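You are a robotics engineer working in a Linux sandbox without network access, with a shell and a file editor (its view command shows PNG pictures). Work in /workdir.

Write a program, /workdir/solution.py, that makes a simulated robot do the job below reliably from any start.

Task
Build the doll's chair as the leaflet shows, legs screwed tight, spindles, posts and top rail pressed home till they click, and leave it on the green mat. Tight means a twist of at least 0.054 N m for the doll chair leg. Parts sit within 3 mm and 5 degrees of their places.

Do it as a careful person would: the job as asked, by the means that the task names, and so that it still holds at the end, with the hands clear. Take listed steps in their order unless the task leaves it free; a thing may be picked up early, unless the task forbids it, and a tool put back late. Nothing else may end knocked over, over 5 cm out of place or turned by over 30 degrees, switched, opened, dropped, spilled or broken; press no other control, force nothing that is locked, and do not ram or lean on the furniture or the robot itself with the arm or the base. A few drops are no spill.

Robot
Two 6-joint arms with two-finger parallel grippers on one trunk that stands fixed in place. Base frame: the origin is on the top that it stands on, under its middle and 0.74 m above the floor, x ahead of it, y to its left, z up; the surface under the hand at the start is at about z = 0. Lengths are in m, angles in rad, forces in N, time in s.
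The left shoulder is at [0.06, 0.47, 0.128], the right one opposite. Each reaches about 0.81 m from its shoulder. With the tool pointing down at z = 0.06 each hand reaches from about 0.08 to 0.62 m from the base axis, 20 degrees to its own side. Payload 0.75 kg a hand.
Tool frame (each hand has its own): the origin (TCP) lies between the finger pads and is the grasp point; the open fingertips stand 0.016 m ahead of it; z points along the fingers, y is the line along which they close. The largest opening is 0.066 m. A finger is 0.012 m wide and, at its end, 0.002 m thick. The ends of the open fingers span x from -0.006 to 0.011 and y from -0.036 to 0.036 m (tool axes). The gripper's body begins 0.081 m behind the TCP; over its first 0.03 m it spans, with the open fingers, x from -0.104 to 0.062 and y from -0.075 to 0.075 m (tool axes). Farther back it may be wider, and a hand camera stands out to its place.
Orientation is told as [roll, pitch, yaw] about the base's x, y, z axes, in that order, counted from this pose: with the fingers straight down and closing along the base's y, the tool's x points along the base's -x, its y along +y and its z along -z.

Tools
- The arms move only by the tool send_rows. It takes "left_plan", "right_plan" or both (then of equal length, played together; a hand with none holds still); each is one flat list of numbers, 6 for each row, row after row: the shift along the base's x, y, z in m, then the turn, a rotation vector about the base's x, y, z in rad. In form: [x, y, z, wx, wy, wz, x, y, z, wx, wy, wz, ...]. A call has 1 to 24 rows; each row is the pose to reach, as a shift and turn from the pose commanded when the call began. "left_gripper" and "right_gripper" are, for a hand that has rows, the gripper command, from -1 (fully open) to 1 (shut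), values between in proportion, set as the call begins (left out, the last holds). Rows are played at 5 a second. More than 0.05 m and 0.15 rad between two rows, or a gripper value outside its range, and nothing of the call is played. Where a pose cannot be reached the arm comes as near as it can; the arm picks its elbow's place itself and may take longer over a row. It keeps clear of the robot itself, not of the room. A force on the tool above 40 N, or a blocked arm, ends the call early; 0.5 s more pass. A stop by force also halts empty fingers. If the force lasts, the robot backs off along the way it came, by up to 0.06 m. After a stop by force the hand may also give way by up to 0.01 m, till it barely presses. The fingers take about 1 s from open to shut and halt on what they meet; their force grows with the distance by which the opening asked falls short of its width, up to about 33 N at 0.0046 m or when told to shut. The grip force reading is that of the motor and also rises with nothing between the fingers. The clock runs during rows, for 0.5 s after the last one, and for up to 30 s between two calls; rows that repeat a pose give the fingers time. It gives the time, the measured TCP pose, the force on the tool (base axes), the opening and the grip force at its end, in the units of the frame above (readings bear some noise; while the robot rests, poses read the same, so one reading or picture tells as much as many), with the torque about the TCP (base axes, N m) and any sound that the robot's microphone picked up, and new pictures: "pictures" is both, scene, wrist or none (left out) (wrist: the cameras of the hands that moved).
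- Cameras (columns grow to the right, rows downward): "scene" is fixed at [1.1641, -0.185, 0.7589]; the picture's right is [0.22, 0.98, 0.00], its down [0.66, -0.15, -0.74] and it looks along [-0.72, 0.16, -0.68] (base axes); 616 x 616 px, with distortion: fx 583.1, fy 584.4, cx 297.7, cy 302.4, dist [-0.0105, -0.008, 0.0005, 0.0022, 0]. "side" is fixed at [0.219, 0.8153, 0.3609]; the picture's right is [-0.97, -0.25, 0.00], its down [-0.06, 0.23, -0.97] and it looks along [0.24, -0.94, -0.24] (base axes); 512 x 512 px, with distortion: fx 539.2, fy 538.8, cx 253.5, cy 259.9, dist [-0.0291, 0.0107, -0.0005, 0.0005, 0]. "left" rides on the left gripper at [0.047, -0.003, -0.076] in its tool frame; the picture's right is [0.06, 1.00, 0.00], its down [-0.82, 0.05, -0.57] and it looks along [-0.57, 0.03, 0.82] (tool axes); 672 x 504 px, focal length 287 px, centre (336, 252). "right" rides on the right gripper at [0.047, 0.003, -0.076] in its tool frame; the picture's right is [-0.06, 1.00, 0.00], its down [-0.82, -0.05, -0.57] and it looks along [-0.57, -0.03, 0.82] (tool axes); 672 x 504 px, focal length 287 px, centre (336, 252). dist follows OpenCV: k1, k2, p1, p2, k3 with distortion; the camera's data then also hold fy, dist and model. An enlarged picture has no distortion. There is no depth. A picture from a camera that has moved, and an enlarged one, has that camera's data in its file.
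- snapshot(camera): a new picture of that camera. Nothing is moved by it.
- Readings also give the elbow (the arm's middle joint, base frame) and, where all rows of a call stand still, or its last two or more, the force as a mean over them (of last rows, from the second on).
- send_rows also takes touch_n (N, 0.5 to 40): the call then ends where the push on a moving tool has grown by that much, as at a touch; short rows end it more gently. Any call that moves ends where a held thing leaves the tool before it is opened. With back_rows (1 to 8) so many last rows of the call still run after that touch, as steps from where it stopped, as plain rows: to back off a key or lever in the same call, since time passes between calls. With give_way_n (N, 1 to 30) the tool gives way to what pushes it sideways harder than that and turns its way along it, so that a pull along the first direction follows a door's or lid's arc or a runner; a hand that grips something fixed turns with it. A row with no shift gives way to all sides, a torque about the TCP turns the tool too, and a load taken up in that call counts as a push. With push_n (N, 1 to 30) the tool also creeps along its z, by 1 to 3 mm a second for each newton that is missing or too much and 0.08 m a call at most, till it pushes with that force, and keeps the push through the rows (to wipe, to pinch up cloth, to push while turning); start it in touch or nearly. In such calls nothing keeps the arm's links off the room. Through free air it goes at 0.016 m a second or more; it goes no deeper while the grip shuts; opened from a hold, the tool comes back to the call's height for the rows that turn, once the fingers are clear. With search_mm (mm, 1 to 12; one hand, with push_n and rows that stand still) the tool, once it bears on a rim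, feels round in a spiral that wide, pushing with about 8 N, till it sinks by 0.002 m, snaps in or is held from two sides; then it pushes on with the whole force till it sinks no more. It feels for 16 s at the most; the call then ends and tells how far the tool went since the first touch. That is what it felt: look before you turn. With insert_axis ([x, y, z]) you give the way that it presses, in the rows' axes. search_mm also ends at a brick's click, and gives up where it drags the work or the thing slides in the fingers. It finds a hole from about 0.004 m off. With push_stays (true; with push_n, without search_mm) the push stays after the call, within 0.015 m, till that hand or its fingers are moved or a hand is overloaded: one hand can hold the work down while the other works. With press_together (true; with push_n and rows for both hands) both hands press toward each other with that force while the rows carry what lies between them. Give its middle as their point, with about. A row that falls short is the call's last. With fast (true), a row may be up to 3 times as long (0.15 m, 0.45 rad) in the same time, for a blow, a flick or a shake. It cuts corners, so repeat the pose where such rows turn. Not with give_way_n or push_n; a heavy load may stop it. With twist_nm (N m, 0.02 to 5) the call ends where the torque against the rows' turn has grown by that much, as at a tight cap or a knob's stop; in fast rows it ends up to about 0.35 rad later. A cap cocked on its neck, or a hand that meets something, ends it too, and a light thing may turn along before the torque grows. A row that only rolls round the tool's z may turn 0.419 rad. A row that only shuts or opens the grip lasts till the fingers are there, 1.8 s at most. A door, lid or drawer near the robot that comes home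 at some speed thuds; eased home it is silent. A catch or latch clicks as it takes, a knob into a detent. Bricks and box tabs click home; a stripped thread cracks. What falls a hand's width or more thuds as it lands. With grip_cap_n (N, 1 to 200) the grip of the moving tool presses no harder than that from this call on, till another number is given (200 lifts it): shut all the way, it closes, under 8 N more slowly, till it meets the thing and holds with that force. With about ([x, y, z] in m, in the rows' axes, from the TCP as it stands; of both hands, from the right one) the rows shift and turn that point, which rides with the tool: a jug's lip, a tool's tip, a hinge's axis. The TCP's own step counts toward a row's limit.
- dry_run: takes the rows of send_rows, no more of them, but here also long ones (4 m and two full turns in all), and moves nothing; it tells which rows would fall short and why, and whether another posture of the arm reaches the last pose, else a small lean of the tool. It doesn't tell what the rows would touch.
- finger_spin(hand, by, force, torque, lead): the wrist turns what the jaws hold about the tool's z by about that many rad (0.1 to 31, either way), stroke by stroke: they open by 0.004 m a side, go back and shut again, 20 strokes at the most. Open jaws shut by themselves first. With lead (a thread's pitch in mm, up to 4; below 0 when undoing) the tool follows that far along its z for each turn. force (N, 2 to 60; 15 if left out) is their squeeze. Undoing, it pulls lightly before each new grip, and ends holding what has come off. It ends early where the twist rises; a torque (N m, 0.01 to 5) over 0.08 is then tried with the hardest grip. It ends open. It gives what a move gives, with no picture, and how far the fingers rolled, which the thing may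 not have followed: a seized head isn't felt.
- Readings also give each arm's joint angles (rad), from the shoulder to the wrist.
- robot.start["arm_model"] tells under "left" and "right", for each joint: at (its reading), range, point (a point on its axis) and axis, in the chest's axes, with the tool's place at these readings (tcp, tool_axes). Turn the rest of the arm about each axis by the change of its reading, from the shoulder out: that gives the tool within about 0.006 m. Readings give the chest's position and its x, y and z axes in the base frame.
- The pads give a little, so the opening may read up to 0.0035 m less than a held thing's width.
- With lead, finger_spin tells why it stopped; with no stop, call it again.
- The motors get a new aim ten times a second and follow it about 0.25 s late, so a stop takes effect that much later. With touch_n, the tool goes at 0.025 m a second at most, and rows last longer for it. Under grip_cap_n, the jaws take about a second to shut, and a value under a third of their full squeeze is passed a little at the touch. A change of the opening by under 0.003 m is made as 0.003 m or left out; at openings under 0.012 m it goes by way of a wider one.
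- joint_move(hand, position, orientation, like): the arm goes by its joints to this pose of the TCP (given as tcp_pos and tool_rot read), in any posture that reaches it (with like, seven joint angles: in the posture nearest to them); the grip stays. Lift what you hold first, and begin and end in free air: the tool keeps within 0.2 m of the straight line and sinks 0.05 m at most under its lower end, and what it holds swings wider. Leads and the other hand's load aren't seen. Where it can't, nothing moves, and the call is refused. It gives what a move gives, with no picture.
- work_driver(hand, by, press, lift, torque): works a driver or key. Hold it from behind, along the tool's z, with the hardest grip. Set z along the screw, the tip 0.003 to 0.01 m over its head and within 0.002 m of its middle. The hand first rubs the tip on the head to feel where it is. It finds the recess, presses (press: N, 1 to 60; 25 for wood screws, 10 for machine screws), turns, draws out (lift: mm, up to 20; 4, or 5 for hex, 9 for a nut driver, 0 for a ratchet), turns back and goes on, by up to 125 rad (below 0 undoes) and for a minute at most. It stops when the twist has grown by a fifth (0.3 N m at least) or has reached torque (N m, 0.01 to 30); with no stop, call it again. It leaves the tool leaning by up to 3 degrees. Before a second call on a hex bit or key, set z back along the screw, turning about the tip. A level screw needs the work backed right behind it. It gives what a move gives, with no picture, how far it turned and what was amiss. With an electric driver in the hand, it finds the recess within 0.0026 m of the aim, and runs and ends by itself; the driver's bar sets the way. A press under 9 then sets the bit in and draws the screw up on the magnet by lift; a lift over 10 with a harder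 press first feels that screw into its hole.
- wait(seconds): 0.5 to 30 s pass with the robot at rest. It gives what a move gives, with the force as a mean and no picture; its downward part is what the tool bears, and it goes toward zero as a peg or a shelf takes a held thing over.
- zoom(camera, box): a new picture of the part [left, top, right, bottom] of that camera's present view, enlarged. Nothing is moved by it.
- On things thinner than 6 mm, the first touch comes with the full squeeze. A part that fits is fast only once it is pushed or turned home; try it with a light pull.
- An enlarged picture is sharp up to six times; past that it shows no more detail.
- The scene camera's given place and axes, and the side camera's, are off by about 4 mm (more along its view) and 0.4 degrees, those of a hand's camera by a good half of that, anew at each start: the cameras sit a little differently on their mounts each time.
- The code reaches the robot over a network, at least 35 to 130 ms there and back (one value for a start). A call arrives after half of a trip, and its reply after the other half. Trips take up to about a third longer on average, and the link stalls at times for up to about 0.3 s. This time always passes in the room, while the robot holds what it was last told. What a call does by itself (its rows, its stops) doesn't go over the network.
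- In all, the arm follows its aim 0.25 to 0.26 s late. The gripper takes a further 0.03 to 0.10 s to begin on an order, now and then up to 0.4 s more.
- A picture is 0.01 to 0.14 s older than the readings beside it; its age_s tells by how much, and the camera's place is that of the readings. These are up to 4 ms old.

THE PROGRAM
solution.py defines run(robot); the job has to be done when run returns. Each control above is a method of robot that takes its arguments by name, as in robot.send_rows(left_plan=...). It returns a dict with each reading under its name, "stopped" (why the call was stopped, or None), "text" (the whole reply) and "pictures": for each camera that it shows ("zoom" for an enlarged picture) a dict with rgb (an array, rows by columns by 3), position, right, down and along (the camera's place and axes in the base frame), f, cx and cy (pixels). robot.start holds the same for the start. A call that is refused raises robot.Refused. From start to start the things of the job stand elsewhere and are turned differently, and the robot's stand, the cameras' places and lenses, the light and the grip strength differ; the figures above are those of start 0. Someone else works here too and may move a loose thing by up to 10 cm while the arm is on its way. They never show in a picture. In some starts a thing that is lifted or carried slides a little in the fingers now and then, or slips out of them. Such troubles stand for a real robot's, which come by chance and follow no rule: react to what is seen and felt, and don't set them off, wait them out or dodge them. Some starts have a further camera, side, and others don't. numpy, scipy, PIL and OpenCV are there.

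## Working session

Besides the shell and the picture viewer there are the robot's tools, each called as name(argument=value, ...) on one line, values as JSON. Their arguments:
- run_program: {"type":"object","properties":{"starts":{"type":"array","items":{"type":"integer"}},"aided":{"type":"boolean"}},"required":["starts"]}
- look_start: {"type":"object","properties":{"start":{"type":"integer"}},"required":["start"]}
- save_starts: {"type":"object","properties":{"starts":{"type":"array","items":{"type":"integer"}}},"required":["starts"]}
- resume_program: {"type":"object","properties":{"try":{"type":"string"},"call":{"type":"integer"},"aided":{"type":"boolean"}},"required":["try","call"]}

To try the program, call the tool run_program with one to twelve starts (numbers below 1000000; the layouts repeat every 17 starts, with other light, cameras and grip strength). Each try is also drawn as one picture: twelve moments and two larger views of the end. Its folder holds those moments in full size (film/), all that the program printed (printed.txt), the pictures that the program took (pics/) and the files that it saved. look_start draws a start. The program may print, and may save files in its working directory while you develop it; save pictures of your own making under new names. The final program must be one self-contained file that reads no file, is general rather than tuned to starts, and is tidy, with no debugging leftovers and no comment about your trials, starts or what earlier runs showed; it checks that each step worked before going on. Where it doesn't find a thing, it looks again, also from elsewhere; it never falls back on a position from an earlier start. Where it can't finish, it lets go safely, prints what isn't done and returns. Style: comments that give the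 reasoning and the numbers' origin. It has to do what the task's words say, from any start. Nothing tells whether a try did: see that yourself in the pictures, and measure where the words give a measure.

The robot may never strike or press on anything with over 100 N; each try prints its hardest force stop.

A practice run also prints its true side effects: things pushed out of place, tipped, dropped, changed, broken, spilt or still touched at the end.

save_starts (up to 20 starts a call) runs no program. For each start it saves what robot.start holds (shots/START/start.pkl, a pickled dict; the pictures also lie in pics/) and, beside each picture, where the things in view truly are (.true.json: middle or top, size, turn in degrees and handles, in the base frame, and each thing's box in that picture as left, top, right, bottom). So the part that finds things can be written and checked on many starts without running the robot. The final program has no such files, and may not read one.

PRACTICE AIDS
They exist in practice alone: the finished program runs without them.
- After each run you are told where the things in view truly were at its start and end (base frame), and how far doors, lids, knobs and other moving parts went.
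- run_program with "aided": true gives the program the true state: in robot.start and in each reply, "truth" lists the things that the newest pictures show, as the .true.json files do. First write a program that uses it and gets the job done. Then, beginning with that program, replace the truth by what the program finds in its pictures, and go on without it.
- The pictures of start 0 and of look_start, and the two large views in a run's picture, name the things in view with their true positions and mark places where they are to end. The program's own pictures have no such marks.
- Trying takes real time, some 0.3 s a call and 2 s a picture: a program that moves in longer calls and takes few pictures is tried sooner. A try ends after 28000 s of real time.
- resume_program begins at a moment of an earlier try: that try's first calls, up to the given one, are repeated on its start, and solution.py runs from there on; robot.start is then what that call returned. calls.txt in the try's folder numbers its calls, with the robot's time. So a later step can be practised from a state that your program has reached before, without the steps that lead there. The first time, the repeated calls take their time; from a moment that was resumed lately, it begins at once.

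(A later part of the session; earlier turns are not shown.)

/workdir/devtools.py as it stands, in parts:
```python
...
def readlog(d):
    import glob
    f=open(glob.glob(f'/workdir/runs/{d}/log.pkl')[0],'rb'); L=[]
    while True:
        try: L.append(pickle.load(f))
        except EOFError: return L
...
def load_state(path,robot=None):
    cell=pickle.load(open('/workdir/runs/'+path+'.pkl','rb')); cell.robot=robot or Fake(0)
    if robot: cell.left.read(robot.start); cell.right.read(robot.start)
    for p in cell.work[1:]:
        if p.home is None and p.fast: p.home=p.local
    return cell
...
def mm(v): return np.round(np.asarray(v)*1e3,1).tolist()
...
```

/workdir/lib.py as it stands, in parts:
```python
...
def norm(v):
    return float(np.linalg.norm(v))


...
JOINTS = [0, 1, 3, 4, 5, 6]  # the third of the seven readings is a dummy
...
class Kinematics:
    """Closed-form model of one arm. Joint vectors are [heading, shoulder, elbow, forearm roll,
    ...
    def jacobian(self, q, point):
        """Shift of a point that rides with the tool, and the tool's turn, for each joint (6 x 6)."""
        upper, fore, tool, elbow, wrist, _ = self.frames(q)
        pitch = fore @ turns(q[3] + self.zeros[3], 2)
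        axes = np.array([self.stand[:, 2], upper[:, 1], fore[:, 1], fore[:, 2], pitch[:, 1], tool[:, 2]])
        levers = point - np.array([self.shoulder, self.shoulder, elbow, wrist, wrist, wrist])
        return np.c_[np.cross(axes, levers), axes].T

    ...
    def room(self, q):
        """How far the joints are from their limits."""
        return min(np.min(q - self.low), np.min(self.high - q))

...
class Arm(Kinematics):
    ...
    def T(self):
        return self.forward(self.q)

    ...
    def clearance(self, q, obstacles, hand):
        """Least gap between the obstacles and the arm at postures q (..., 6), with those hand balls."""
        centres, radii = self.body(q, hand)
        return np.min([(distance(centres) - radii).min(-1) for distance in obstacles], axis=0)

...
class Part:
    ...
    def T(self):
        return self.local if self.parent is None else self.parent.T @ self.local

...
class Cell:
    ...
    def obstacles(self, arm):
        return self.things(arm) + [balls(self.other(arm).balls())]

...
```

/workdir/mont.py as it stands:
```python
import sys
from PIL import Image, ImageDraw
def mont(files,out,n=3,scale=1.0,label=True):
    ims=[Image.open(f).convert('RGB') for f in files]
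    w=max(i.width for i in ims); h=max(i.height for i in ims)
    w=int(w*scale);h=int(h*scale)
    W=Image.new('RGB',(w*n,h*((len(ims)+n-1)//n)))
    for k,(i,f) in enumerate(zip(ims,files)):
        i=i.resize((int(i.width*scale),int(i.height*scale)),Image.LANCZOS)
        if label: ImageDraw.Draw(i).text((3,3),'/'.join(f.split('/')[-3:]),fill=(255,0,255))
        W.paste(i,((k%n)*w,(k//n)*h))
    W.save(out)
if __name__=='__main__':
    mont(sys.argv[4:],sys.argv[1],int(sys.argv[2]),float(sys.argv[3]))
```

run_program(starts=[86,87,88,90,91,92,93,94,95,96,97,98])

```text
start 86: the program ran to its end; ended at 1749 s after 1147 calls; force stops 0; side effects: none; picture: runs/046_start86/film.png
truly, at the start (base frame, m): green mat top [0.386, -0.073, 0.005], turned -130.0 degrees; doll chair seat middle [0.386, -0.073, 0.016], turned -130.0 degrees; doll chair leg middle [0.732, -0.221, 0.074], turned 150.0 degrees; doll chair leg middle [0.654, -0.175, 0.074], turned 150.0 degrees; doll chair leg middle [0.694, -0.285, 0.074], turned 150.0 degrees; doll chair leg middle [0.616, -0.24, 0.074], turned 150.0 degrees; corner post middle [0.235, 0.073, 0.069], turned 129.0 degrees; thin spindle middle [0.315, 0.117, 0.069], turned 129.0 degrees; thin spindle middle [0.283, 0.156, 0.069], turned 129.0 degrees; thin spindle middle [0.197, 0.12, 0.069], turned 129.0 degrees; thin spindle middle [0.252, 0.195, 0.069], turned 129.0 degrees; thin spindle middle [0.221, 0.235, 0.069], turned 129.0 degrees; corner post middle [0.16, 0.167, 0.069], turned 129.0 degrees; top rail middle [0.61, -0.339, 0.021], turned 150.0 degrees; leaflet middle [0.174, -0.245, 0.133], turned 136.0 degrees; spindle tray middle [0.213, 0.132, 0.008], turned 129.0 degrees
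truly, at the end (base frame, m): green mat top [0.383, -0.073, 0.005], turned -129.0 degrees; doll chair seat middle [0.375, -0.053, 0.141], turned 31.0 degrees; doll chair leg middle [0.35, -0.124, 0.071], turned 23.0 degrees; doll chair leg middle [0.31, -0.046, 0.071], turned -68.0 degrees; doll chair leg middle [0.398, 0.008, 0.071], turned 31.0 degrees; doll chair leg middle [0.449, -0.064, 0.071], turned 32.0 degrees; corner post middle [0.411, 0.011, 0.205], turned 162.0 degrees; thin spindle middle [0.346, -0.006, 0.205], turned 122.0 degrees; thin spindle middle [0.315, -0.035, 0.206], turned 121.0 degrees; thin spindle middle [0.386, 0.009, 0.205], turned 151.0 degrees; thin spindle middle [0.365, 0.003, 0.205], turned 131.0 degrees; thin spindle middle [0.329, -0.019, 0.205], turned 142.0 degrees; corner post middle [0.301, -0.055, 0.205], turned -108.0 degrees; top rail middle [0.352, -0.016, 0.273], turned 32.0 degrees; leaflet middle [0.174, -0.245, 0.133], turned 136.0 degrees; leg tray middle [0.619, -0.283, 0.008], turned 150.0 degrees
The chair is built and stands on the mat.

start 87: the simulator could not run this start; take another

start 88: the program ran to its end; ended at 1914 s after 1245 calls; force stops 0; side effects: none; picture: runs/046_start88/film.png
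truly, at the start (base frame, m): green mat top [0.435, -0.071, 0.005], turned -62.0 degrees; doll chair seat middle [0.435, -0.071, 0.016], turned -62.0 degrees; doll chair leg middle [0.753, -0.268, 0.074], turned 136.0 degrees; doll chair leg middle [0.688, -0.205, 0.074], turned 136.0 degrees; doll chair leg middle [0.701, -0.322, 0.074], turned 136.0 degrees; doll chair leg middle [0.636, -0.259, 0.074], turned 136.0 degrees; corner post middle [0.247, 0.079, 0.069], turned 128.0 degrees; thin spindle middle [0.328, 0.122, 0.069], turned 128.0 degrees; thin spindle middle [0.297, 0.162, 0.069], turned 128.0 degrees; thin spindle middle [0.211, 0.127, 0.069], turned 128.0 degrees; thin spindle middle [0.267, 0.202, 0.069], turned 128.0 degrees; thin spindle middle [0.236, 0.241, 0.069], turned 128.0 degrees; corner post middle [0.174, 0.175, 0.069], turned 128.0 degrees; top rail middle [0.579, -0.38, 0.021], turned 124.0 degrees; spindle tray middle [0.227, 0.139, 0.008], turned 128.0 degrees; leaflet middle [0.165, -0.247, 0.133], turned 126.0 degrees
truly, at the end (base frame, m): doll chair seat middle [0.419, -0.052, 0.141], turned 35.0 degrees; doll chair leg middle [0.353, -0.048, 0.071], turned -128.0 degrees; doll chair leg middle [0.398, -0.124, 0.071], turned 10.0 degrees; doll chair leg middle [0.494, -0.058, 0.071], turned 34.0 degrees; doll chair leg middle [0.438, 0.011, 0.071], turned -122.0 degrees; corner post middle [0.451, 0.015, 0.205], turned 155.0 degrees; thin spindle middle [0.426, 0.011, 0.205], turned 136.0 degrees; thin spindle middle [0.387, -0.006, 0.205], turned 127.0 degrees; thin spindle middle [0.406, 0.004, 0.205], turned 126.0 degrees; thin spindle middle [0.357, -0.037, 0.205], turned 126.0 degrees; thin spindle middle [0.371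, -0.02, 0.205], turned 132.0 degrees; corner post middle [0.346, -0.058, 0.205], turned -94.0 degrees; top rail middle [0.394, -0.016, 0.273], turned 35.0 degrees; leg tray middle [0.626, -0.308, 0.008], turned 136.0 degrees; leaflet middle [0.165, -0.247, 0.133], turned 126.0 degrees
The chair is built and stands on the mat.

start 90: the program ran to its end; ended at 1835 s after 1263 calls; force stops 1, the hardest at 40 N; side effects: none; picture: runs/046_start90/film.png
truly, at the start (base frame, m): green mat top [0.387, -0.087, 0.005], turned 32.0 degrees; doll chair seat middle [0.387, -0.087, 0.016], turned 32.0 degrees; doll chair leg middle [0.719, -0.229, 0.074], turned 131.0 degrees; doll chair leg middle [0.66, -0.161, 0.074], turned 131.0 degrees; doll chair leg middle [0.662, -0.278, 0.074], turned 131.0 degrees; doll chair leg middle [0.603, -0.21, 0.074], turned 131.0 degrees; corner post middle [0.237, 0.078, 0.069], turned 133.0 degrees; thin spindle middle [0.313, 0.128, 0.069], turned 133.0 degrees; thin spindle middle [0.279, 0.165, 0.069], turned 133.0 degrees; thin spindle middle [0.196, 0.122, 0.069], turned 133.0 degrees; thin spindle middle [0.245, 0.201, 0.069], turned 133.0 degrees; thin spindle middle [0.211, 0.238, 0.069], turned 133.0 degrees; corner post middle [0.155, 0.165, 0.069], turned 133.0 degrees; top rail middle [0.579, -0.316, 0.021], turned 108.0 degrees; leaflet middle [0.166, -0.22, 0.133], turned 135.0 degrees; spindle tray middle [0.211, 0.135, 0.008], turned 133.0 degrees
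truly, at the end (base frame, m): green mat top [0.385, -0.088, 0.005], turned 32.0 degrees; doll chair seat middle [0.376, -0.068, 0.141], turned 30.0 degrees; doll chair leg middle [0.401, -0.007, 0.071], turned -150.0 degrees; doll chair leg middle [0.451, -0.08, 0.071], turned 18.0 degrees; doll chair leg middle [0.351, -0.138, 0.071], turned 31.0 degrees; doll chair leg middle [0.311, -0.059, 0.071], turned -38.0 degrees; corner post middle [0.413, -0.004, 0.205], turned 160.0 degrees; thin spindle middle [0.368, -0.011, 0.205], turned 130.0 degrees; thin spindle middle [0.349, -0.02, 0.205], turned 130.0 degrees; thin spindle middle [0.389, -0.006, 0.205], turned 151.0 degrees; thin spindle middle [0.316, -0.048, 0.205], turned 142.0 degrees; thin spindle middle [0.332, -0.032, 0.205], turned 137.0 degrees; corner post middle [0.303, -0.069, 0.205], turned -108.0 degrees; top rail middle [0.355, -0.03, 0.273], turned 31.0 degrees; leg tray middle [0.593, -0.263, 0.008], turned 131.0 degrees; leaflet middle [0.166, -0.22, 0.133], turned 135.0 degrees
While standing the stool up: the left arm stopped in row 4 (left hand): the force on the tool passed its limit at 40 N (the readings are from after the stop); the commanded pose is now the measured one
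While putting the work down: the left arm cannot reach that far
The chair is built and stands on the mat.

start 91: the program ran to its end; ended at 1818 s after 1199 calls; force stops 0; side effects: none; picture: runs/046_start91/film.png
truly, at the start (base frame, m): green mat top [0.444, -0.053, 0.005], turned 147.0 degrees; doll chair seat middle [0.444, -0.053, 0.016], turned 147.0 degrees; doll chair leg middle [0.73, -0.24, 0.074], turned 132.0 degrees; doll chair leg middle [0.67, -0.173, 0.074], turned 132.0 degrees; doll chair leg middle [0.674, -0.29, 0.074], turned 132.0 degrees; doll chair leg middle [0.614, -0.223, 0.074], turned 132.0 degrees; corner post middle [0.247, 0.076, 0.069], turned 134.0 degrees; thin spindle middle [0.322, 0.128, 0.069], turned 134.0 degrees; thin spindle middle [0.287, 0.164, 0.069], turned 134.0 degrees; thin spindle middle [0.205, 0.119, 0.069], turned 134.0 degrees; thin spindle middle [0.252, 0.199, 0.069], turned 134.0 degrees; thin spindle middle [0.217, 0.235, 0.069], turned 134.0 degrees; corner post middle [0.163, 0.162, 0.069], turned 134.0 degrees; top rail middle [0.578, -0.316, 0.021], turned 132.0 degrees; leaflet middle [0.19, -0.293, 0.133], turned 148.0 degrees; spindle tray middle [0.219, 0.133, 0.008], turned 134.0 degrees
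truly, at the end (base frame, m): doll chair seat middle [0.429, -0.037, 0.141], turned 28.0 degrees; doll chair leg middle [0.456, 0.022, 0.071], turned -125.0 degrees; doll chair leg middle [0.364, -0.027, 0.071], turned -36.0 degrees; doll chair leg middle [0.4, -0.107, 0.071], turned 45.0 degrees; doll chair leg middle [0.503, -0.053, 0.071], turned 45.0 degrees; corner post middle [0.468, 0.025, 0.205], turned 146.0 degrees; thin spindle middle [0.403, 0.011, 0.205], turned 137.0 degrees; thin spindle middle [0.37, -0.016, 0.205], turned 138.0 degrees; thin spindle middle [0.444, 0.024, 0.205], turned 178.0 degrees; thin spindle middle [0.422, 0.019, 0.205], turned 137.0 degrees; thin spindle middle [0.385, -0.001, 0.205], turned 139.0 degrees; corner post middle [0.356, -0.036, 0.205], turned -91.0 degrees; top rail middle [0.409, 0.001, 0.273], turned 29.0 degrees; leaflet middle [0.19, -0.293, 0.133], turned 148.0 degrees; leg tray middle [0.605, -0.275, 0.008], turned 131.0 degrees
The chair is built and stands on the mat.

start 92: the program ran to its end; ended at 1771 s after 1182 calls; force stops 0; side effects: none; picture: runs/046_start92/film.png
truly, at the start (base frame, m): green mat top [0.409, -0.084, 0.005], turned 131.0 degrees; doll chair seat middle [0.409, -0.084, 0.016], turned 131.0 degrees; doll chair leg middle [0.751, -0.271, 0.074], turned 121.0 degrees; doll chair leg middle [0.704, -0.194, 0.074], turned 121.0 degrees; doll chair leg middle [0.687, -0.31, 0.074], turned 121.0 degrees; doll chair leg middle [0.64, -0.233, 0.074], turned 121.0 degrees; corner post middle [0.255, 0.076, 0.069], turned 138.0 degrees; thin spindle middle [0.326, 0.133, 0.069], turned 138.0 degrees; thin spindle middle [0.289, 0.167, 0.069], turned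 138.0 degrees; thin spindle middle [0.21, 0.116, 0.069], turned 138.0 degrees; thin spindle middle [0.252, 0.2, 0.069], turned 138.0 degrees; thin spindle middle [0.214, 0.233, 0.069], turned 138.0 degrees; corner post middle [0.166, 0.156, 0.069], turned 138.0 degrees; top rail middle [0.576, -0.322, 0.021], turned 106.0 degrees; spindle tray middle [0.224, 0.131, 0.008], turned 138.0 degrees; green mat middle [0.409, -0.084, 0.003], turned 131.0 degrees
truly, at the end (base frame, m): green mat top [0.407, -0.085, 0.005], turned 131.0 degrees; doll chair seat middle [0.398, -0.066, 0.141], turned 32.0 degrees; doll chair leg middle [0.472, -0.077, 0.071], turned 55.0 degrees; doll chair leg middle [0.421, -0.005, 0.071], turned -176.0 degrees; doll chair leg middle [0.332, -0.059, 0.071], turned -59.0 degrees; doll chair leg middle [0.373, -0.137, 0.071], turned 32.0 degrees; corner post middle [0.324, -0.069, 0.205], turned -133.0 degrees; thin spindle middle [0.369, -0.019, 0.205], turned 131.0 degrees; thin spindle middle [0.337, -0.048, 0.205], turned 130.0 degrees; thin spindle middle [0.409, -0.004, 0.205], turned 164.0 degrees; thin spindle middle [0.388, -0.01, 0.205], turned 154.0 degrees; thin spindle middle [0.352, -0.032, 0.205], turned 152.0 degrees; corner post middle [0.433, -0.002, 0.205], turned 173.0 degrees; top rail middle [0.375, -0.029, 0.273], turned 32.0 degrees; leg tray middle [0.62, -0.288, 0.008], turned 121.0 degrees; leaflet middle [0.153, -0.264, 0.133], turned 145.0 degrees
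The chair is built and stands on the mat.

start 93: the program ran to its end; ended at 1804 s after 1200 calls; force stops 0; side effects: none; picture: runs/046_start93/film.png
truly, at the start (base frame, m): green mat top [0.462, -0.083, 0.005], turned -46.0 degrees; doll chair seat middle [0.462, -0.083, 0.016], turned -46.0 degrees; doll chair leg middle [0.756, -0.259, 0.074], turned 143.0 degrees; doll chair leg middle [0.684, -0.204, 0.074], turned 143.0 degrees; doll chair leg middle [0.711, -0.318, 0.074], turned 143.0 degrees; doll chair leg middle [0.639, -0.264, 0.074], turned 143.0 degrees; corner post middle [0.23, 0.086, 0.069], turned 129.0 degrees; thin spindle middle [0.309, 0.131, 0.069], turned 129.0 degrees; thin spindle middle [0.278, 0.17, 0.069], turned 129.0 degrees; thin spindle middle [0.192, 0.133, 0.069], turned 129.0 degrees; thin spindle middle [0.247, 0.209, 0.069], turned 129.0 degrees; thin spindle middle [0.216, 0.248, 0.069], turned 129.0 degrees; corner post middle [0.155, 0.18, 0.069], turned 129.0 degrees; top rail middle [0.621, -0.362, 0.021], turned 143.0 degrees; leaflet middle [0.177, -0.286, 0.133], turned 142.0 degrees; spindle tray middle [0.208, 0.146, 0.008], turned 129.0 degrees
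truly, at the end (base frame, m): green mat top [0.458, -0.085, 0.005], turned -46.0 degrees; doll chair seat middle [0.442, -0.069, 0.141], turned 35.0 degrees; doll chair leg middle [0.517, -0.075, 0.071], turned -6.0 degrees; doll chair leg middle [0.421, -0.141, 0.071], turned 35.0 degrees; doll chair leg middle [0.376, -0.065, 0.071], turned -44.0 degrees; doll chair leg middle [0.462, -0.006, 0.071], turned -135.0 degrees; corner post middle [0.474, -0.002, 0.205], turned 155.0 degrees; thin spindle middle [0.394, -0.037, 0.205], turned 135.0 degrees; thin spindle middle [0.38, -0.054, 0.205], turned 135.0 degrees; thin spindle middle [0.449, -0.006, 0.205], turned 161.0 degrees; thin spindle middle [0.41, -0.023, 0.205], turned 136.0 degrees; thin spindle middle [0.429, -0.013, 0.205], turned 144.0 degrees; corner post middle [0.369, -0.075, 0.206], turned -98.0 degrees; top rail middle [0.417, -0.033, 0.273], turned 35.0 degrees; leaflet middle [0.177, -0.286, 0.133], turned 142.0 degrees; leg tray middle [0.636, -0.308, 0.008], turned 143.0 degrees
The chair is built and stands on the mat.

start 94: the program ran to its end; ended at 1855 s after 1233 calls; force stops 0; side effects: none; picture: runs/046_start94/film.png
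truly, at the start (base frame, m): green mat top [0.458, -0.073, 0.005], turned 42.0 degrees; doll chair seat middle [0.458, -0.073, 0.016], turned 42.0 degrees; doll chair leg middle [0.725, -0.231, 0.074], turned 148.0 degrees; doll chair leg middle [0.648, -0.184, 0.074], turned 148.0 degrees; doll chair leg middle [0.686, -0.295, 0.074], turned 148.0 degrees; doll chair leg middle [0.609, -0.248, 0.074], turned 148.0 degrees; corner post middle [0.23, 0.093, 0.069], turned 123.0 degrees; thin spindle middle [0.314, 0.129, 0.069], turned 123.0 degrees; thin spindle middle [0.287, 0.171, 0.069], turned 123.0 degrees; thin spindle middle [0.198, 0.144, 0.069], turned 123.0 degrees; thin spindle middle [0.26, 0.214, 0.069], turned 123.0 degrees; thin spindle middle [0.233, 0.256, 0.069], turned 123.0 degrees; corner post middle [0.165, 0.195, 0.069], turned 123.0 degrees; top rail middle [0.601, -0.348, 0.021], turned 148.0 degrees; spindle tray middle [0.215, 0.155, 0.008], turned 123.0 degrees; leaflet middle [0.18, -0.266, 0.133], turned 136.0 degrees
truly, at the end (base frame, m): green mat top [0.454, -0.074, 0.005], turned 42.0 degrees; doll chair seat middle [0.438, -0.056, 0.141], turned 35.0 degrees; doll chair leg middle [0.458, 0.007, 0.071], turned 165.0 degrees; doll chair leg middle [0.513, -0.062, 0.071], turned 40.0 degrees; doll chair leg middle [0.418, -0.128, 0.071], turned 14.0 degrees; doll chair leg middle [0.372, -0.053, 0.071], turned -45.0 degrees; corner post middle [0.47, 0.011, 0.205], turned 155.0 degrees; thin spindle middle [0.377, -0.041, 0.205], turned 136.0 degrees; thin spindle middle [0.425, 0.0, 0.205], turned 124.0 degrees; thin spindle middle [0.445, 0.007, 0.205], turned 145.0 degrees; thin spindle middle [0.406, -0.011, 0.205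], turned 125.0 degrees; thin spindle middle [0.39, -0.024, 0.205], turned 126.0 degrees; corner post middle [0.365, -0.063, 0.205], turned -107.0 degrees; top rail middle [0.413, -0.02, 0.273], turned 35.0 degrees; leaflet middle [0.18, -0.266, 0.133], turned 136.0 degrees; leg tray middle [0.642, -0.28, 0.008], turned 148.0 degrees
While fitting the top rail: the rail needs another grip
The chair is built and stands on the mat.

start 95: the program ran to its end; ended at 1941 s after 1244 calls; force stops 0; side effects: none; picture: runs/046_start95/film.png
truly, at the start (base frame, m): green mat top [0.485, -0.085, 0.005], turned -157.0 degrees; doll chair seat middle [0.485, -0.085, 0.016], turned -157.0 degrees; doll chair leg middle [0.776, -0.278, 0.074], turned 145.0 degrees; doll chair leg middle [0.702, -0.227, 0.074], turned 145.0 degrees; doll chair leg middle [0.734, -0.34, 0.074], turned 145.0 degrees; doll chair leg middle [0.66, -0.288, 0.074], turned 145.0 degrees; corner post middle [0.293, 0.046, 0.069], turned 135.0 degrees; thin spindle middle [0.368, 0.099, 0.069], turned 135.0 degrees; thin spindle middle [0.332, 0.134, 0.069], turned 135.0 degrees; thin spindle middle [0.251, 0.088, 0.069], turned 135.0 degrees; thin spindle middle [0.297, 0.17, 0.069], turned 135.0 degrees; thin spindle middle [0.262, 0.205, 0.069], turned 135.0 degrees; corner post middle [0.209, 0.131, 0.069], turned 135.0 degrees; top rail middle [0.632, -0.381, 0.021], turned 122.0 degrees; leaflet middle [0.225, -0.294, 0.133], turned 137.0 degrees; spindle tray middle [0.265, 0.102, 0.008], turned 135.0 degrees
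truly, at the end (base frame, m): green mat top [0.483, -0.085, 0.005], turned -157.0 degrees; doll chair seat middle [0.473, -0.066, 0.141], turned 45.0 degrees; doll chair leg middle [0.466, -0.141, 0.071], turned 34.0 degrees; doll chair leg middle [0.408, -0.075, 0.071], turned -31.0 degrees; doll chair leg middle [0.481, -0.001, 0.071], turned 139.0 degrees; doll chair leg middle [0.548, -0.059, 0.071], turned 46.0 degrees; corner post middle [0.493, 0.005, 0.205], turned 175.0 degrees; thin spindle middle [0.47, -0.003, 0.205], turned 155.0 degrees; thin spindle middle [0.434, -0.027, 0.205], turned 154.0 degrees; thin spindle middle [0.45, -0.014, 0.205], turned 147.0 degrees; thin spindle middle [0.421, -0.043, 0.205], turned 145.0 degrees; thin spindle middle [0.41, -0.063, 0.205], turned 154.0 degrees; corner post middle [0.402, -0.086, 0.206], turned -95.0 degrees; top rail middle [0.442, -0.035, 0.273], turned 45.0 degrees; leaflet middle [0.225, -0.294, 0.133], turned 137.0 degrees; leg tray middle [0.658, -0.33, 0.008], turned 145.0 degrees
The chair is built and stands on the mat.

start 96: the program ran to its end; ended at 1848 s after 1285 calls; force stops 0; side effects: none; picture: runs/046_start96/film.png
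truly, at the start (base frame, m): green mat top [0.425, -0.094, 0.005], turned -45.0 degrees; doll chair seat middle [0.425, -0.094, 0.016], turned -45.0 degrees; doll chair leg middle [0.749, -0.258, 0.074], turned 138.0 degrees; doll chair leg middle [0.682, -0.197, 0.074], turned 138.0 degrees; doll chair leg middle [0.698, -0.313, 0.074], turned 138.0 degrees; doll chair leg middle [0.632, -0.252, 0.074], turned 138.0 degrees; corner post middle [0.245, 0.057, 0.069], turned 134.0 degrees; thin spindle middle [0.32, 0.109, 0.069], turned 134.0 degrees; thin spindle middle [0.285, 0.145, 0.069], turned 134.0 degrees; thin spindle middle [0.203, 0.1, 0.069], turned 134.0 degrees; thin spindle middle [0.25, 0.181, 0.069], turned 134.0 degrees; thin spindle middle [0.215, 0.216, 0.069], turned 134.0 degrees; corner post middle [0.161, 0.143, 0.069], turned 134.0 degrees; top rail middle [0.605, -0.348, 0.021], turned 138.0 degrees; leaflet middle [0.172, -0.291, 0.133], turned 143.0 degrees; spindle tray middle [0.217, 0.114, 0.008], turned 134.0 degrees
truly, at the end (base frame, m): green mat top [0.423, -0.095, 0.005], turned -45.0 degrees; doll chair seat middle [0.409, -0.074, 0.141], turned 32.0 degrees; doll chair leg middle [0.344, -0.068, 0.071], turned -42.0 degrees; doll chair leg middle [0.386, -0.145, 0.071], turned 32.0 degrees; doll chair leg middle [0.484, -0.083, 0.071], turned 32.0 degrees; doll chair leg middle [0.431, -0.012, 0.071], turned -111.0 degrees; corner post middle [0.444, -0.009, 0.205], turned 159.0 degrees; thin spindle middle [0.398, -0.017, 0.205], turned 141.0 degrees; thin spindle middle [0.379, -0.027, 0.205], turned 142.0 degrees; thin spindle middle [0.419, -0.011, 0.205], turned 154.0 degrees; thin spindle middle [0.348, -0.056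, 0.205], turned 144.0 degrees; thin spindle middle [0.363, -0.04, 0.205], turned 137.0 degrees; corner post middle [0.335, -0.077, 0.205], turned -97.0 degrees; top rail middle [0.386, -0.037, 0.273], turned 33.0 degrees; leaflet middle [0.172, -0.291, 0.133], turned 143.0 degrees; leg tray middle [0.622, -0.301, 0.008], turned 137.0 degrees
The chair is built and stands on the mat.

start 97: the program ran to its end; ended at 1924 s after 1245 calls; force stops 0; side effects: none; picture: runs/046_start97/film.png
truly, at the start (base frame, m): green mat top [0.445, -0.085, 0.005], turned 39.0 degrees; doll chair seat middle [0.445, -0.085, 0.016], turned 39.0 degrees; doll chair leg middle [0.769, -0.245, 0.074], turned 142.0 degrees; doll chair leg middle [0.698, -0.19, 0.074], turned 142.0 degrees; doll chair leg middle [0.723, -0.304, 0.074], turned 142.0 degrees; doll chair leg middle [0.652, -0.249, 0.074], turned 142.0 degrees; corner post middle [0.238, 0.067, 0.069], turned 134.0 degrees; thin spindle middle [0.313, 0.119, 0.069], turned 134.0 degrees; thin spindle middle [0.278, 0.155, 0.069], turned 134.0 degrees; thin spindle middle [0.196, 0.11, 0.069], turned 134.0 degrees; thin spindle middle [0.243, 0.191, 0.069], turned 134.0 degrees; thin spindle middle [0.208, 0.227, 0.069], turned 134.0 degrees; corner post middle [0.154, 0.153, 0.069], turned 134.0 degrees; top rail middle [0.617, -0.371, 0.021], turned 142.0 degrees; spindle tray middle [0.21, 0.124, 0.008], turned 134.0 degrees; leaflet middle [0.262, -0.337, 0.133], turned 136.0 degrees
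truly, at the end (base frame, m): green mat top [0.444, -0.088, 0.005], turned 39.0 degrees; doll chair seat middle [0.432, -0.068, 0.141], turned 34.0 degrees; doll chair leg middle [0.452, -0.005, 0.071], turned 164.0 degrees; doll chair leg middle [0.507, -0.075, 0.071], turned 33.0 degrees; doll chair leg middle [0.411, -0.14, 0.071], turned 4.0 degrees; doll chair leg middle [0.366, -0.064, 0.071], turned -17.0 degrees; corner post middle [0.464, -0.001, 0.205], turned 165.0 degrees; thin spindle middle [0.401, -0.022, 0.205], turned 143.0 degrees; thin spindle middle [0.371, -0.053, 0.205], turned 151.0 degrees; thin spindle middle [0.44, -0.005, 0.205], turned 165.0 degrees; thin spindle middle [0.419, -0.012, 0.205], turned 143.0 degrees; thin spindle middle [0.385, -0.036, 0.205], turned 145.0 degrees; corner post middle [0.359, -0.074, 0.205], turned -86.0 degrees; top rail middle [0.408, -0.032, 0.273], turned 35.0 degrees; leaflet middle [0.262, -0.337, 0.133], turned 136.0 degrees; leg tray middle [0.649, -0.294, 0.008], turned 142.0 degrees
The chair is built and stands on the mat.

start 98: the program ran to its end; ended at 2072 s after 1367 calls; force stops 1, the hardest at 40 N; side effects: none; picture: runs/046_start98/film.png
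truly, at the start (base frame, m): green mat top [0.498, -0.12, 0.005], turned 49.0 degrees; doll chair seat middle [0.498, -0.12, 0.016], turned 49.0 degrees; doll chair leg middle [0.772, -0.295, 0.074], turned 130.0 degrees; doll chair leg middle [0.714, -0.226, 0.074], turned 130.0 degrees; doll chair leg middle [0.714, -0.343, 0.074], turned 130.0 degrees; doll chair leg middle [0.656, -0.274, 0.074], turned 130.0 degrees; corner post middle [0.289, 0.05, 0.069], turned 140.0 degrees; thin spindle middle [0.358, 0.11, 0.069], turned 140.0 degrees; thin spindle middle [0.32, 0.142, 0.069], turned 140.0 degrees; thin spindle middle [0.243, 0.089, 0.069], turned 140.0 degrees; thin spindle middle [0.282, 0.174, 0.069], turned 140.0 degrees; thin spindle middle [0.243, 0.206, 0.069], turned 140.0 degrees; corner post middle [0.197, 0.128, 0.069], turned 140.0 degrees; top rail middle [0.597, -0.401, 0.021], turned 141.0 degrees; leaflet middle [0.209, -0.292, 0.133], turned 132.0 degrees; spindle tray middle [0.256, 0.104, 0.008], turned 140.0 degrees
truly, at the end (base frame, m): green mat top [0.497, -0.121, 0.005], turned 49.0 degrees; doll chair seat middle [0.486, -0.103, 0.141], turned 37.0 degrees; doll chair leg middle [0.561, -0.107, 0.071], turned 36.0 degrees; doll chair leg middle [0.504, -0.04, 0.071], turned -153.0 degrees; doll chair leg middle [0.421, -0.102, 0.071], turned -38.0 degrees; doll chair leg middle [0.468, -0.176, 0.071], turned -4.0 degrees; corner post middle [0.413, -0.112, 0.205], turned -121.0 degrees; thin spindle middle [0.453, -0.058, 0.205], turned 156.0 degrees; thin spindle middle [0.438, -0.073, 0.205], turned 164.0 degrees; thin spindle middle [0.492, -0.04, 0.205], turned -178.0 degrees; thin spindle middle [0.425, -0.09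, 0.205], turned 166.0 degrees; thin spindle middle [0.472, -0.048, 0.205], turned 177.0 degrees; corner post middle [0.516, -0.035, 0.205], turned 177.0 degrees; top rail middle [0.46, -0.068, 0.273], turned 37.0 degrees; leaflet middle [0.209, -0.292, 0.133], turned 132.0 degrees; leg tray middle [0.642, -0.324, 0.008], turned 131.0 degrees
While standing the stool up: the left arm stopped in row 9 (left hand): the force on the tool passed its limit at 40 N (the readings are from after the stop); the commanded pose is now the measured one
While fitting the top rail: the right arm stopped in row 17 (right hand): the held thing left the tool; the commanded pose is now the measured one
The chair is built and stands on the mat.
```

```bash
cd /workdir; cp old/solution_041.py solution.py; for s in 90 98; do n=$(grep -n "TROUBLE" runs/046_start$s/notes.txt | head -1 | cut -d: -f1); sed -n "$((n-9)),$((n+22))p" runs/046_start$s/notes.txt | grep -v ">>" | sed 's/the force on the tool.*measured one//' | cut -c1-210; echo; done; grep -h -E ">>" runs/046_start*/notes.txt | grep -v -E "heard: (snap|click)" | sed -E 's/^ *>> [0-9]+ //' | cut -c1-120 | sort | uniq -c | sort -rn | head
```

```text
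[670 962s] match mat scene [0.4, 0.3, 0.0, 0.0, 0.0, 0.6] [0.93]
[670 962s] flip 0.58 (0.58, 0.47)
[676 986s] work [-1.3, -0.6, 0.0, -0.0, 0.0, -21.3] 0.62 0
[676 986s] discs 0 [0.0, 0.0, 0.0]
[681 995s] taken 0.0161 [1.3, 1.3, 1.0, 3.7, -3.1, 3.4]
[685 1011s] carried 0.0158 [0.2, 0.7, -0.5, -1.3, -0.2, -6.9] [349.3, -129.4, 145.5] None
[689 1014s] aloft [13.3, 1.5, -2.4, -3.8, -73.4, -82.3] [0.65 0.61 0.69]
[693 1021s] taken 0.0218 [0.1, 0.5, -1.3, 2.8, 6.7, -5.8]
[699 1039s] !! TROUBLE the left arm stopped in row 4 (left hand):  ['stand_up:2353', 'carry_work:2134', 'glide:468', 'follow:379', 'command:356', 'send:363']
[702 1039s] == freeing the hands
[707 1046s] == putting the work down
[710 1047s] aloft [0.3, 0.0, -1.4, -1.3, 1.8, -18.0] [0.7  0.59]
[712 1054s] !! TROUBLE the left arm cannot reach that far ['put_work_down:2571', 'let_go:2623', 'release:1872', 'glide:466']
[715 1054s] == freeing the hands
[721 1064s] == looking how things stand
[724 1070s] seek seat scene [365.4, -105.2, 1254.8] [0.77]
[725 1070s] match seat scene [4.6, 24.0, -71.1, -104.3, 9.2, -55.2] [0.72]
[726 1070s] match leaflet scene [0.3, 0.0, 0.0, 0.0, 0.0, -0.1] [0.69]
[727 1070s] match mat scene [-0.1, -0.0, 0.0, 0.0, 0.0, -0.1] [0.93]
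[728 1070s] match rail scene [-0.5, -0.2, 0.0, 0.0, 0.0, 5.8] [0.66]
[729 1070s] match tray scene [0.1, 0.1, 0.0, 0.0, 0.0, -0.6] [0.78]
[729 1070s] match spindle scene [0.2, -0.1, 0.0, 0.0, 0.0, 0.0] [0.81]
[729 1070s] match spindle scene [0.1, -0.0, 0.0, 0.0, 0.0, 0.0] [0.84]
[729 1070s] match spindle scene [0.2, -0.1, 0.0, 0.0, 0.0, 0.0] [0.83]
[729 1070s] match spindle scene [7.0, -2.9, 0.0, 0.0, 0.0, 0.0] [0.83]
[729 1070s] match post scene [7.9, -1.9, 0.0, 0.0, 0.0, 0.0] [0.84]
[729 1070s] match spindle scene [-0.5, 0.1, 0.0, 0.0, 0.0, 0.0] [0.76]
[729 1070s] match post scene [-0.0, -0.1, 0.0, 0.0, 0.0, 0.0] [0.72]
[729 1070s] == standing the stool up
[730 1070s] match mat scene [0.0, 0.0, 0.0, 0.0, 0.0, 0.1] [0.93]
[730 1070s] flip 0.58 (0.7, 0.58)

[706 1008s] match mat scene [-0.1, -0.0, 0.0, 0.0, 0.0, 0.5] [0.93]
[706 1008s] flip 0.63 (0.7, 0.63)
[710 1029s] work [-1.3, -1.6, 0.0, 0.0, 0.0, -35.7] 0.76 0
[710 1029s] discs 0 [0.0, 0.0, 0.0]
[714 1036s] taken 0.0167 [-1.5, 0.6, 1.2, -0.7, 0.5, -3.3]
[716 1044s] carried 0.0167 [-0.5, -0.5, -2.4, -4.9, 9.6, -3.7] [454.3, -161.5, 143.0] None
[721 1054s] aloft [-2.7, 1.5, -1.5, 5.4, 16.3, 8.9] [0.64 0.73 0.76]
[725 1062s] taken 0.0218 [-0.8, -0.5, -0.9, 2.5, 3.2, 4.4]
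[731 1076s] !! TROUBLE the left arm stopped in row 9 (left hand):  ['stand_up:2353', 'carry_work:2135', 'glide:468', 'follow:379', 'command:356', 'send:363']
[734 1076s] == freeing the hands
[739 1084s] == putting the work down
[742 1086s] aloft [-1.2, 0.2, -0.6, 6.1, 11.5, -4.7] [0.68 0.6 ]
[746 1099s] carried 0.0218 [-1.1, 1.6, -5.9, 21.0, 31.7, 0.2] [487.0, -101.4, 160.7] None
[748 1099s] aloft [0.3, -0.7, 0.0, 6.4, 3.1, -7.6] [0.87 0.71]
[754 1108s] work [1.9, -0.0, 0.0, 0.0, 0.0, 0.5] 0.79 0
[754 1108s] discs 7 [0.1, 0.3, 0.8]
[754 1108s] == looking how things stand
[757 1115s] match seat scene [0.0, -0.3, 0.0, 0.0, 0.0, -1.0] [0.88]
[758 1115s] match leaflet scene [0.1, -0.0, 0.0, 0.0, 0.0, 0.0] [0.73]
[759 1115s] match mat scene [-0.1, 0.1, 0.0, 0.0, 0.0, -0.1] [0.96]
[760 1115s] match rail scene [0.1, 0.0, 0.0, 0.0, 0.0, -1.0] [0.78]
[761 1115s] match tray scene [0.3, -0.0, 0.0, 0.0, 0.0, 1.0] [0.81]
[761 1115s] match spindle scene [-0.3, -0.1, 0.0, 0.0, 0.0, 0.0] [0.81]
[761 1115s] match spindle scene [-0.2, -0.0, 0.0, 0.0, 0.0, 0.0] [0.85]
[761 1115s] match post scene [2.1, -1.3, 0.0, 0.0, 0.0, 0.0] [0.86]
[761 1115s] match post scene [-0.2, 0.1, 0.0, 0.0, 0.0, 0.0] [0.77]
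[761 1115s] == fitting a spindle
[762 1115s] match tray scene [0.1, 0.0, 0.0, 0.0, 0.0, 0.5] [0.8]
[762 1115s] match spindle scene [-0.1, -0.1, 0.0, 0.0, 0.0, 0.0] [0.81]
[762 1115s] match spindle scene [-0.1, -0.0, 0.0, 0.0, 0.0, 0.0] [0.85]
[762 1115s] match post scene [0.7, -0.6, 0.0, 0.0, 0.0, 0.0] [0.86]

      1 send_rows ['stopped in row 9 (left hand): the force on the tool passed its limit at 40 N (the readings are from after th
      1 send_rows ['stopped in row 4 (left hand): the force on the tool passed its limit at 40 N (the readings are from after th
      1 send_rows ['stopped in row 17 (right hand): the held thing left the tool; the commanded pose is now the measured one']
```

```bash
cd /workdir; cat > /tmp/a.py <<'E'
import sys; sys.path.insert(0,'/workdir')
from devtools import *
for d,a,b,x in (('046_start90',693,699,'x0699'),('046_start98',725,731,'x0731')):
    L=readlog(d)
    for i in range(a,b+1):
        n,k,r,_=L[i]; pl=[v for kk,v in k.items() if 'plan' in kk]
        print(i,n,[kk[:5] for kk in k if 'plan' in kk],len(pl[0])//6 if pl else '',r['left_tcp_pos'],r['left_contact_force'],r['left_wrist_torque'],r['left_joint angles'])
    print(np.reshape(pl[0],(-1,6))[:10].round(3).tolist() if '90' in d else '')
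    c=load_state(d+'/'+x); arm=c.left
    J=arm.jacobian(arm.q,arm.T[:3,3]); print('q',arm.q.round(2),'sv',np.linalg.svd(J)[1].round(3),'room',round(arm.room(arm.q),2),'clear',mm(arm.clearance(arm.q,c.obstacles(arm),arm.hand_balls)))
E
python3 /tmp/a.py; rm -f view/a.png; python3 mont.py view/a.png 1 0.6 runs/046_start90/k0702_trouble.jpg runs/046_start98/k0734_trouble.jpg
```

```text
693 send_rows ['left_'] 6 [0.366, -0.0719, 0.1403] [-3.0, 3.2, 0.4] [-0.14, 0.06, 0.02] [0.731, 1.176, 0.0, 0.525, 1.52, 1.602, -0.147]
694 send_rows ['right'] 1 [0.366, -0.0719, 0.1404] [-4.2, 2.8, 0.2] [-0.14, 0.04, 0.02] [0.731, 1.176, 0.0, 0.525, 1.52, 1.602, -0.145]
695 send_rows ['right'] 4 [0.3659, -0.0718, 0.1387] [-3.2, 2.5, 0.2] [0.05, 0.04, 0.03] [0.731, 1.176, 0.0, 0.524, 1.511, 1.604, -0.134]
696 send_rows ['right'] 13 [0.3659, -0.0718, 0.1387] [-1.7, 2.1, 0.0] [0.12, 0.06, 0.04] [0.731, 1.176, 0.0, 0.524, 1.51, 1.604, -0.133]
697 send_rows ['right'] 24 [0.3659, -0.0718, 0.1386] [-1.0, 0.9, 0.1] [0.1, 0.04, 0.01] [0.731, 1.176, 0.0, 0.522, 1.51, 1.604, -0.133]
698 send_rows ['right'] 22 [0.3659, -0.0718, 0.1386] [-0.4, 0.3, -0.7] [0.11, 0.01, 0.02] [0.731, 1.176, 0.0, 0.522, 1.51, 1.604, -0.133]
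699 send_rows ['left_'] 8 [0.3578, -0.0702, 0.0941] [-9.6, 7.2, 0.2] [0.13, 0.05, 0.18] [0.738, 1.166, 0.0, 0.691, 1.506, 1.569, -0.168]
[[-0.005, 0.001, 0.005, 0.013, 0.016, 0.015], [-0.008, 0.0, 0.006, 0.011, 0.029, 0.028], [-0.011, -0.0, 0.006, 0.009, 0.042, 0.041], [-0.014, -0.001, 0.007, 0.007, 0.054, 0.055], [-0.017, -0.001, 0.008, 0.005, 0.067, 0.068], [-0.021, -0.001, 0.008, 0.003, 0.08, 0.081], [-0.02, -0.002, 0.004, 0.009, 0.086, 0.082], [-0.021, -0.001, 0.008, 0.003, 0.08, 0.081]]
q [-0.74  1.16  0.7  -1.51  1.57  0.17] sv [1.809 1.503 1.02  0.399 0.391 0.059] room -0.0 clear 11.5
725 send_rows ['left_'] 6 [0.4367, -0.117, 0.1557] [-2.5, 3.9, 0.4] [0.0, -0.21, 0.06] [1.22, 0.913, 0.0, 1.049, -1.916, 0.944, 0.461]
726 send_rows ['right'] 1 [0.437, -0.1167, 0.1556] [-1.5, 3.9, 0.6] [0.03, -0.29, 0.04] [1.22, 0.913, 0.0, 1.049, -1.916, 0.944, 0.459]
727 send_rows ['right'] 4 [0.4364, -0.1167, 0.1526] [-1.5, 4.1, -0.7] [0.18, -0.09, 0.09] [1.22, 0.913, 0.0, 1.056, -1.92, 0.941, 0.457]
728 send_rows ['right'] 13 [0.4365, -0.1168, 0.1524] [-1.7, 3.7, 0.4] [0.17, -0.09, 0.05] [1.22, 0.915, 0.0, 1.056, -1.92, 0.939, 0.457]
729 send_rows ['right'] 18 [0.4366, -0.1169, 0.1522] [-0.9, 2.7, 0.7] [0.17, -0.07, -0.02] [1.22, 0.915, 0.0, 1.056, -1.918, 0.939, 0.457]
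730 send_rows ['left_'] 4 [0.4384, -0.1176, 0.1427] [-4.1, 9.1, -0.4] [0.17, 0.15, -0.1] [1.216, 0.934, 0.0, 1.052, -1.937, 0.939, 0.473]
731 send_rows ['left_'] 24 [0.4447, -0.1072, 0.0861] [-1.3, 4.9, -0.3] [0.11, 0.2, -0.08] [1.19, 0.929, 0.0, 1.087, -1.682, 0.801, 0.548]

q [-1.19  0.93  1.09  1.68  0.8  -0.55] sv [1.776 1.549 1.197 0.363 0.259 0.089] room 0.23 clear 19.0
```

View /workdir/view/a.png

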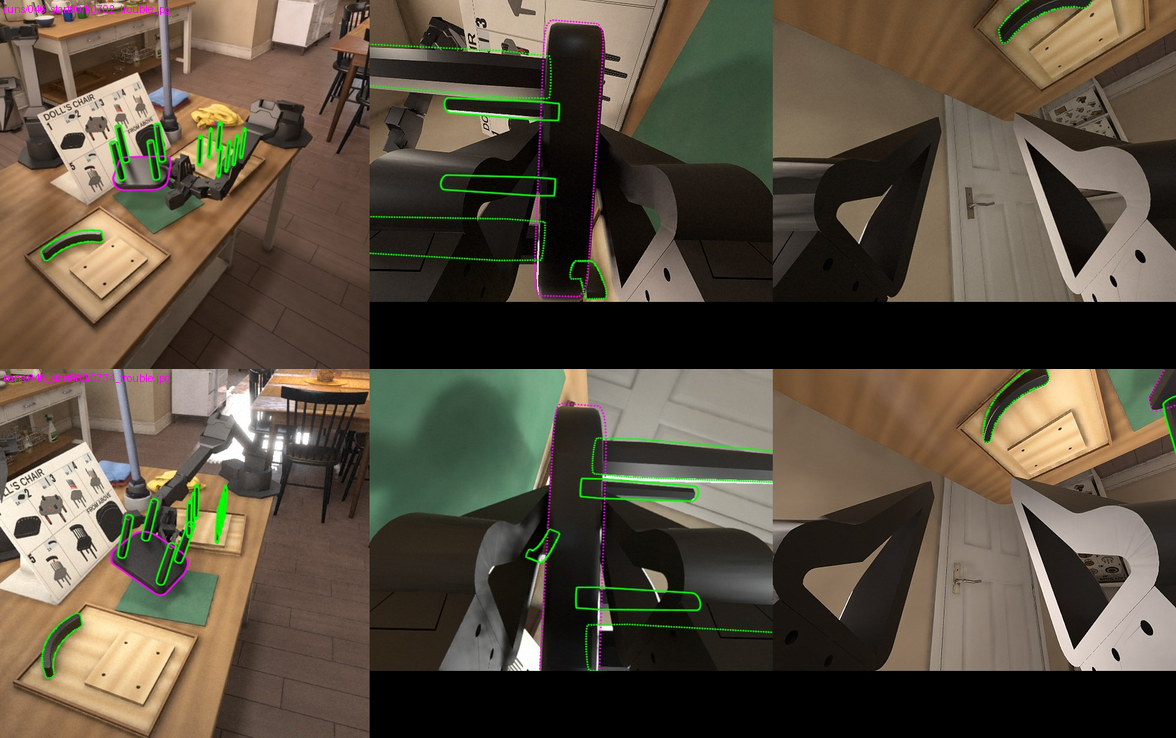

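```bash
cd /workdir; grep -H "TROUBLE.*passed its limit" runs/03[5-9]*/notes.txt runs/04*/notes.txt | grep -v start81 | sed -E 's/runs.//; s/.notes.txt:\[[0-9]+ [0-9]+s\] !! TROUBLE//; s/\((left|right) hand\): the force on the tool passed its limit//; s/\(the readings.*measured one//; s/:[0-9]+//g' | cut -c1-190; ls -d runs/03[5-9]* runs/04* | wc -l
cat > /tmp/a.py <<'E'
import sys,glob; sys.path.insert(0,'/workdir')
from devtools import *
rows=[]
for d in sorted(glob.glob('/workdir/runs/046_*')):
    try: L=readlog(d.split('/')[-1])
    except Exception: continue
    if len(L)<500: continue
    K=Kinematics(L[0][2],'left'); prev=None
    for n,k,r,_ in L:
        if 'left_joint angles' not in r: continue
        for s in ('left','right'):
            if n=='send_rows' and s+'_plan' in k:
                q=np.array(r[s+'_joint angles'])[JOINTS]; rows.append((q[2]-K.bend,abs(q[4]),norm(r[s+'_contact_force'])))
R=np.array(rows)
for a,b in ((0.1,.3),(.3,.4),(.4,.5),(.5,.7),(.7,.9),(.9,1.2),(1.2,1.6),(1.6,3)):
    m=(R[:,0]>a)&(R[:,0]<=b); print(a,b,m.sum(),np.percentile(R[m,2],[50,90,99,100]).round(1))
E
python3 /tmp/a.py; cat t7.py | head -30 >/dev/null; grep -h "flip" runs/04[0-6]*/notes.txt | awk '{print $4}' | sort -n | uniq -c | tr '\n' ' ' | tr -s ' '
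```

```text
036_start17 the left arm stopped in row 1  at 40 N  ['<lambda>', 'press_upright', 'press_top', 'push', 'command', 'send']
044_start63 the right arm stopped in row 6  at 42 N  ['<lambda>', 'park', 'travel', 'travel', 'follow', 'command', 'send']
044_start64 the left arm stopped in row 7  at 44 N  ['look_round', 'take_stock', 'locate', 'sightings', 'glimpses', 'park', 'travel', 'travel', 'follow', 'command', 'send']
044_start67 the left arm stopped in row 12  at 40 N  ['look_round', 'take_stock', 'locate', 'sightings', 'glimpses', 'park', 'travel', 'travel', 'follow', 'command', 'send']
046_start90 the left arm stopped in row 4  at 40 N  ['stand_up', 'carry_work', 'glide', 'follow', 'command', 'send']
046_start98 the left arm stopped in row 9  at 40 N  ['stand_up', 'carry_work', 'glide', 'follow', 'command', 'send']
77
0.1 0.3 29 [ 5.1 12.  14.6 15. ]
0.3 0.4 84 [ 8.9 17.7 21.6 22.8]
0.4 0.5 265 [11.9 19.6 29.2 32. ]
0.5 0.7 1138 [10.1 18.1 25.1 29.6]
0.7 0.9 2074 [ 5.3 13.  20.8 31.2]
0.9 1.2 4196 [ 3.7  9.1 14.7 25.8]
1.2 1.6 2354 [ 3.5  8.3 13.4 17.8]
1.6 3 773 [ 4.5  7.4  9.1 12.3]
 3 0.37 3 0.52 3 0.53 1 0.54 1 0.55 1 0.57 16 0.58 1 0.59 1 0.6 3 0.61 4 0.62 3 0.63 1 0.65 2 0.67 1 0.68 3 0.69 1 0.71 1 0.73 1 0.74 1 0.77 
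```

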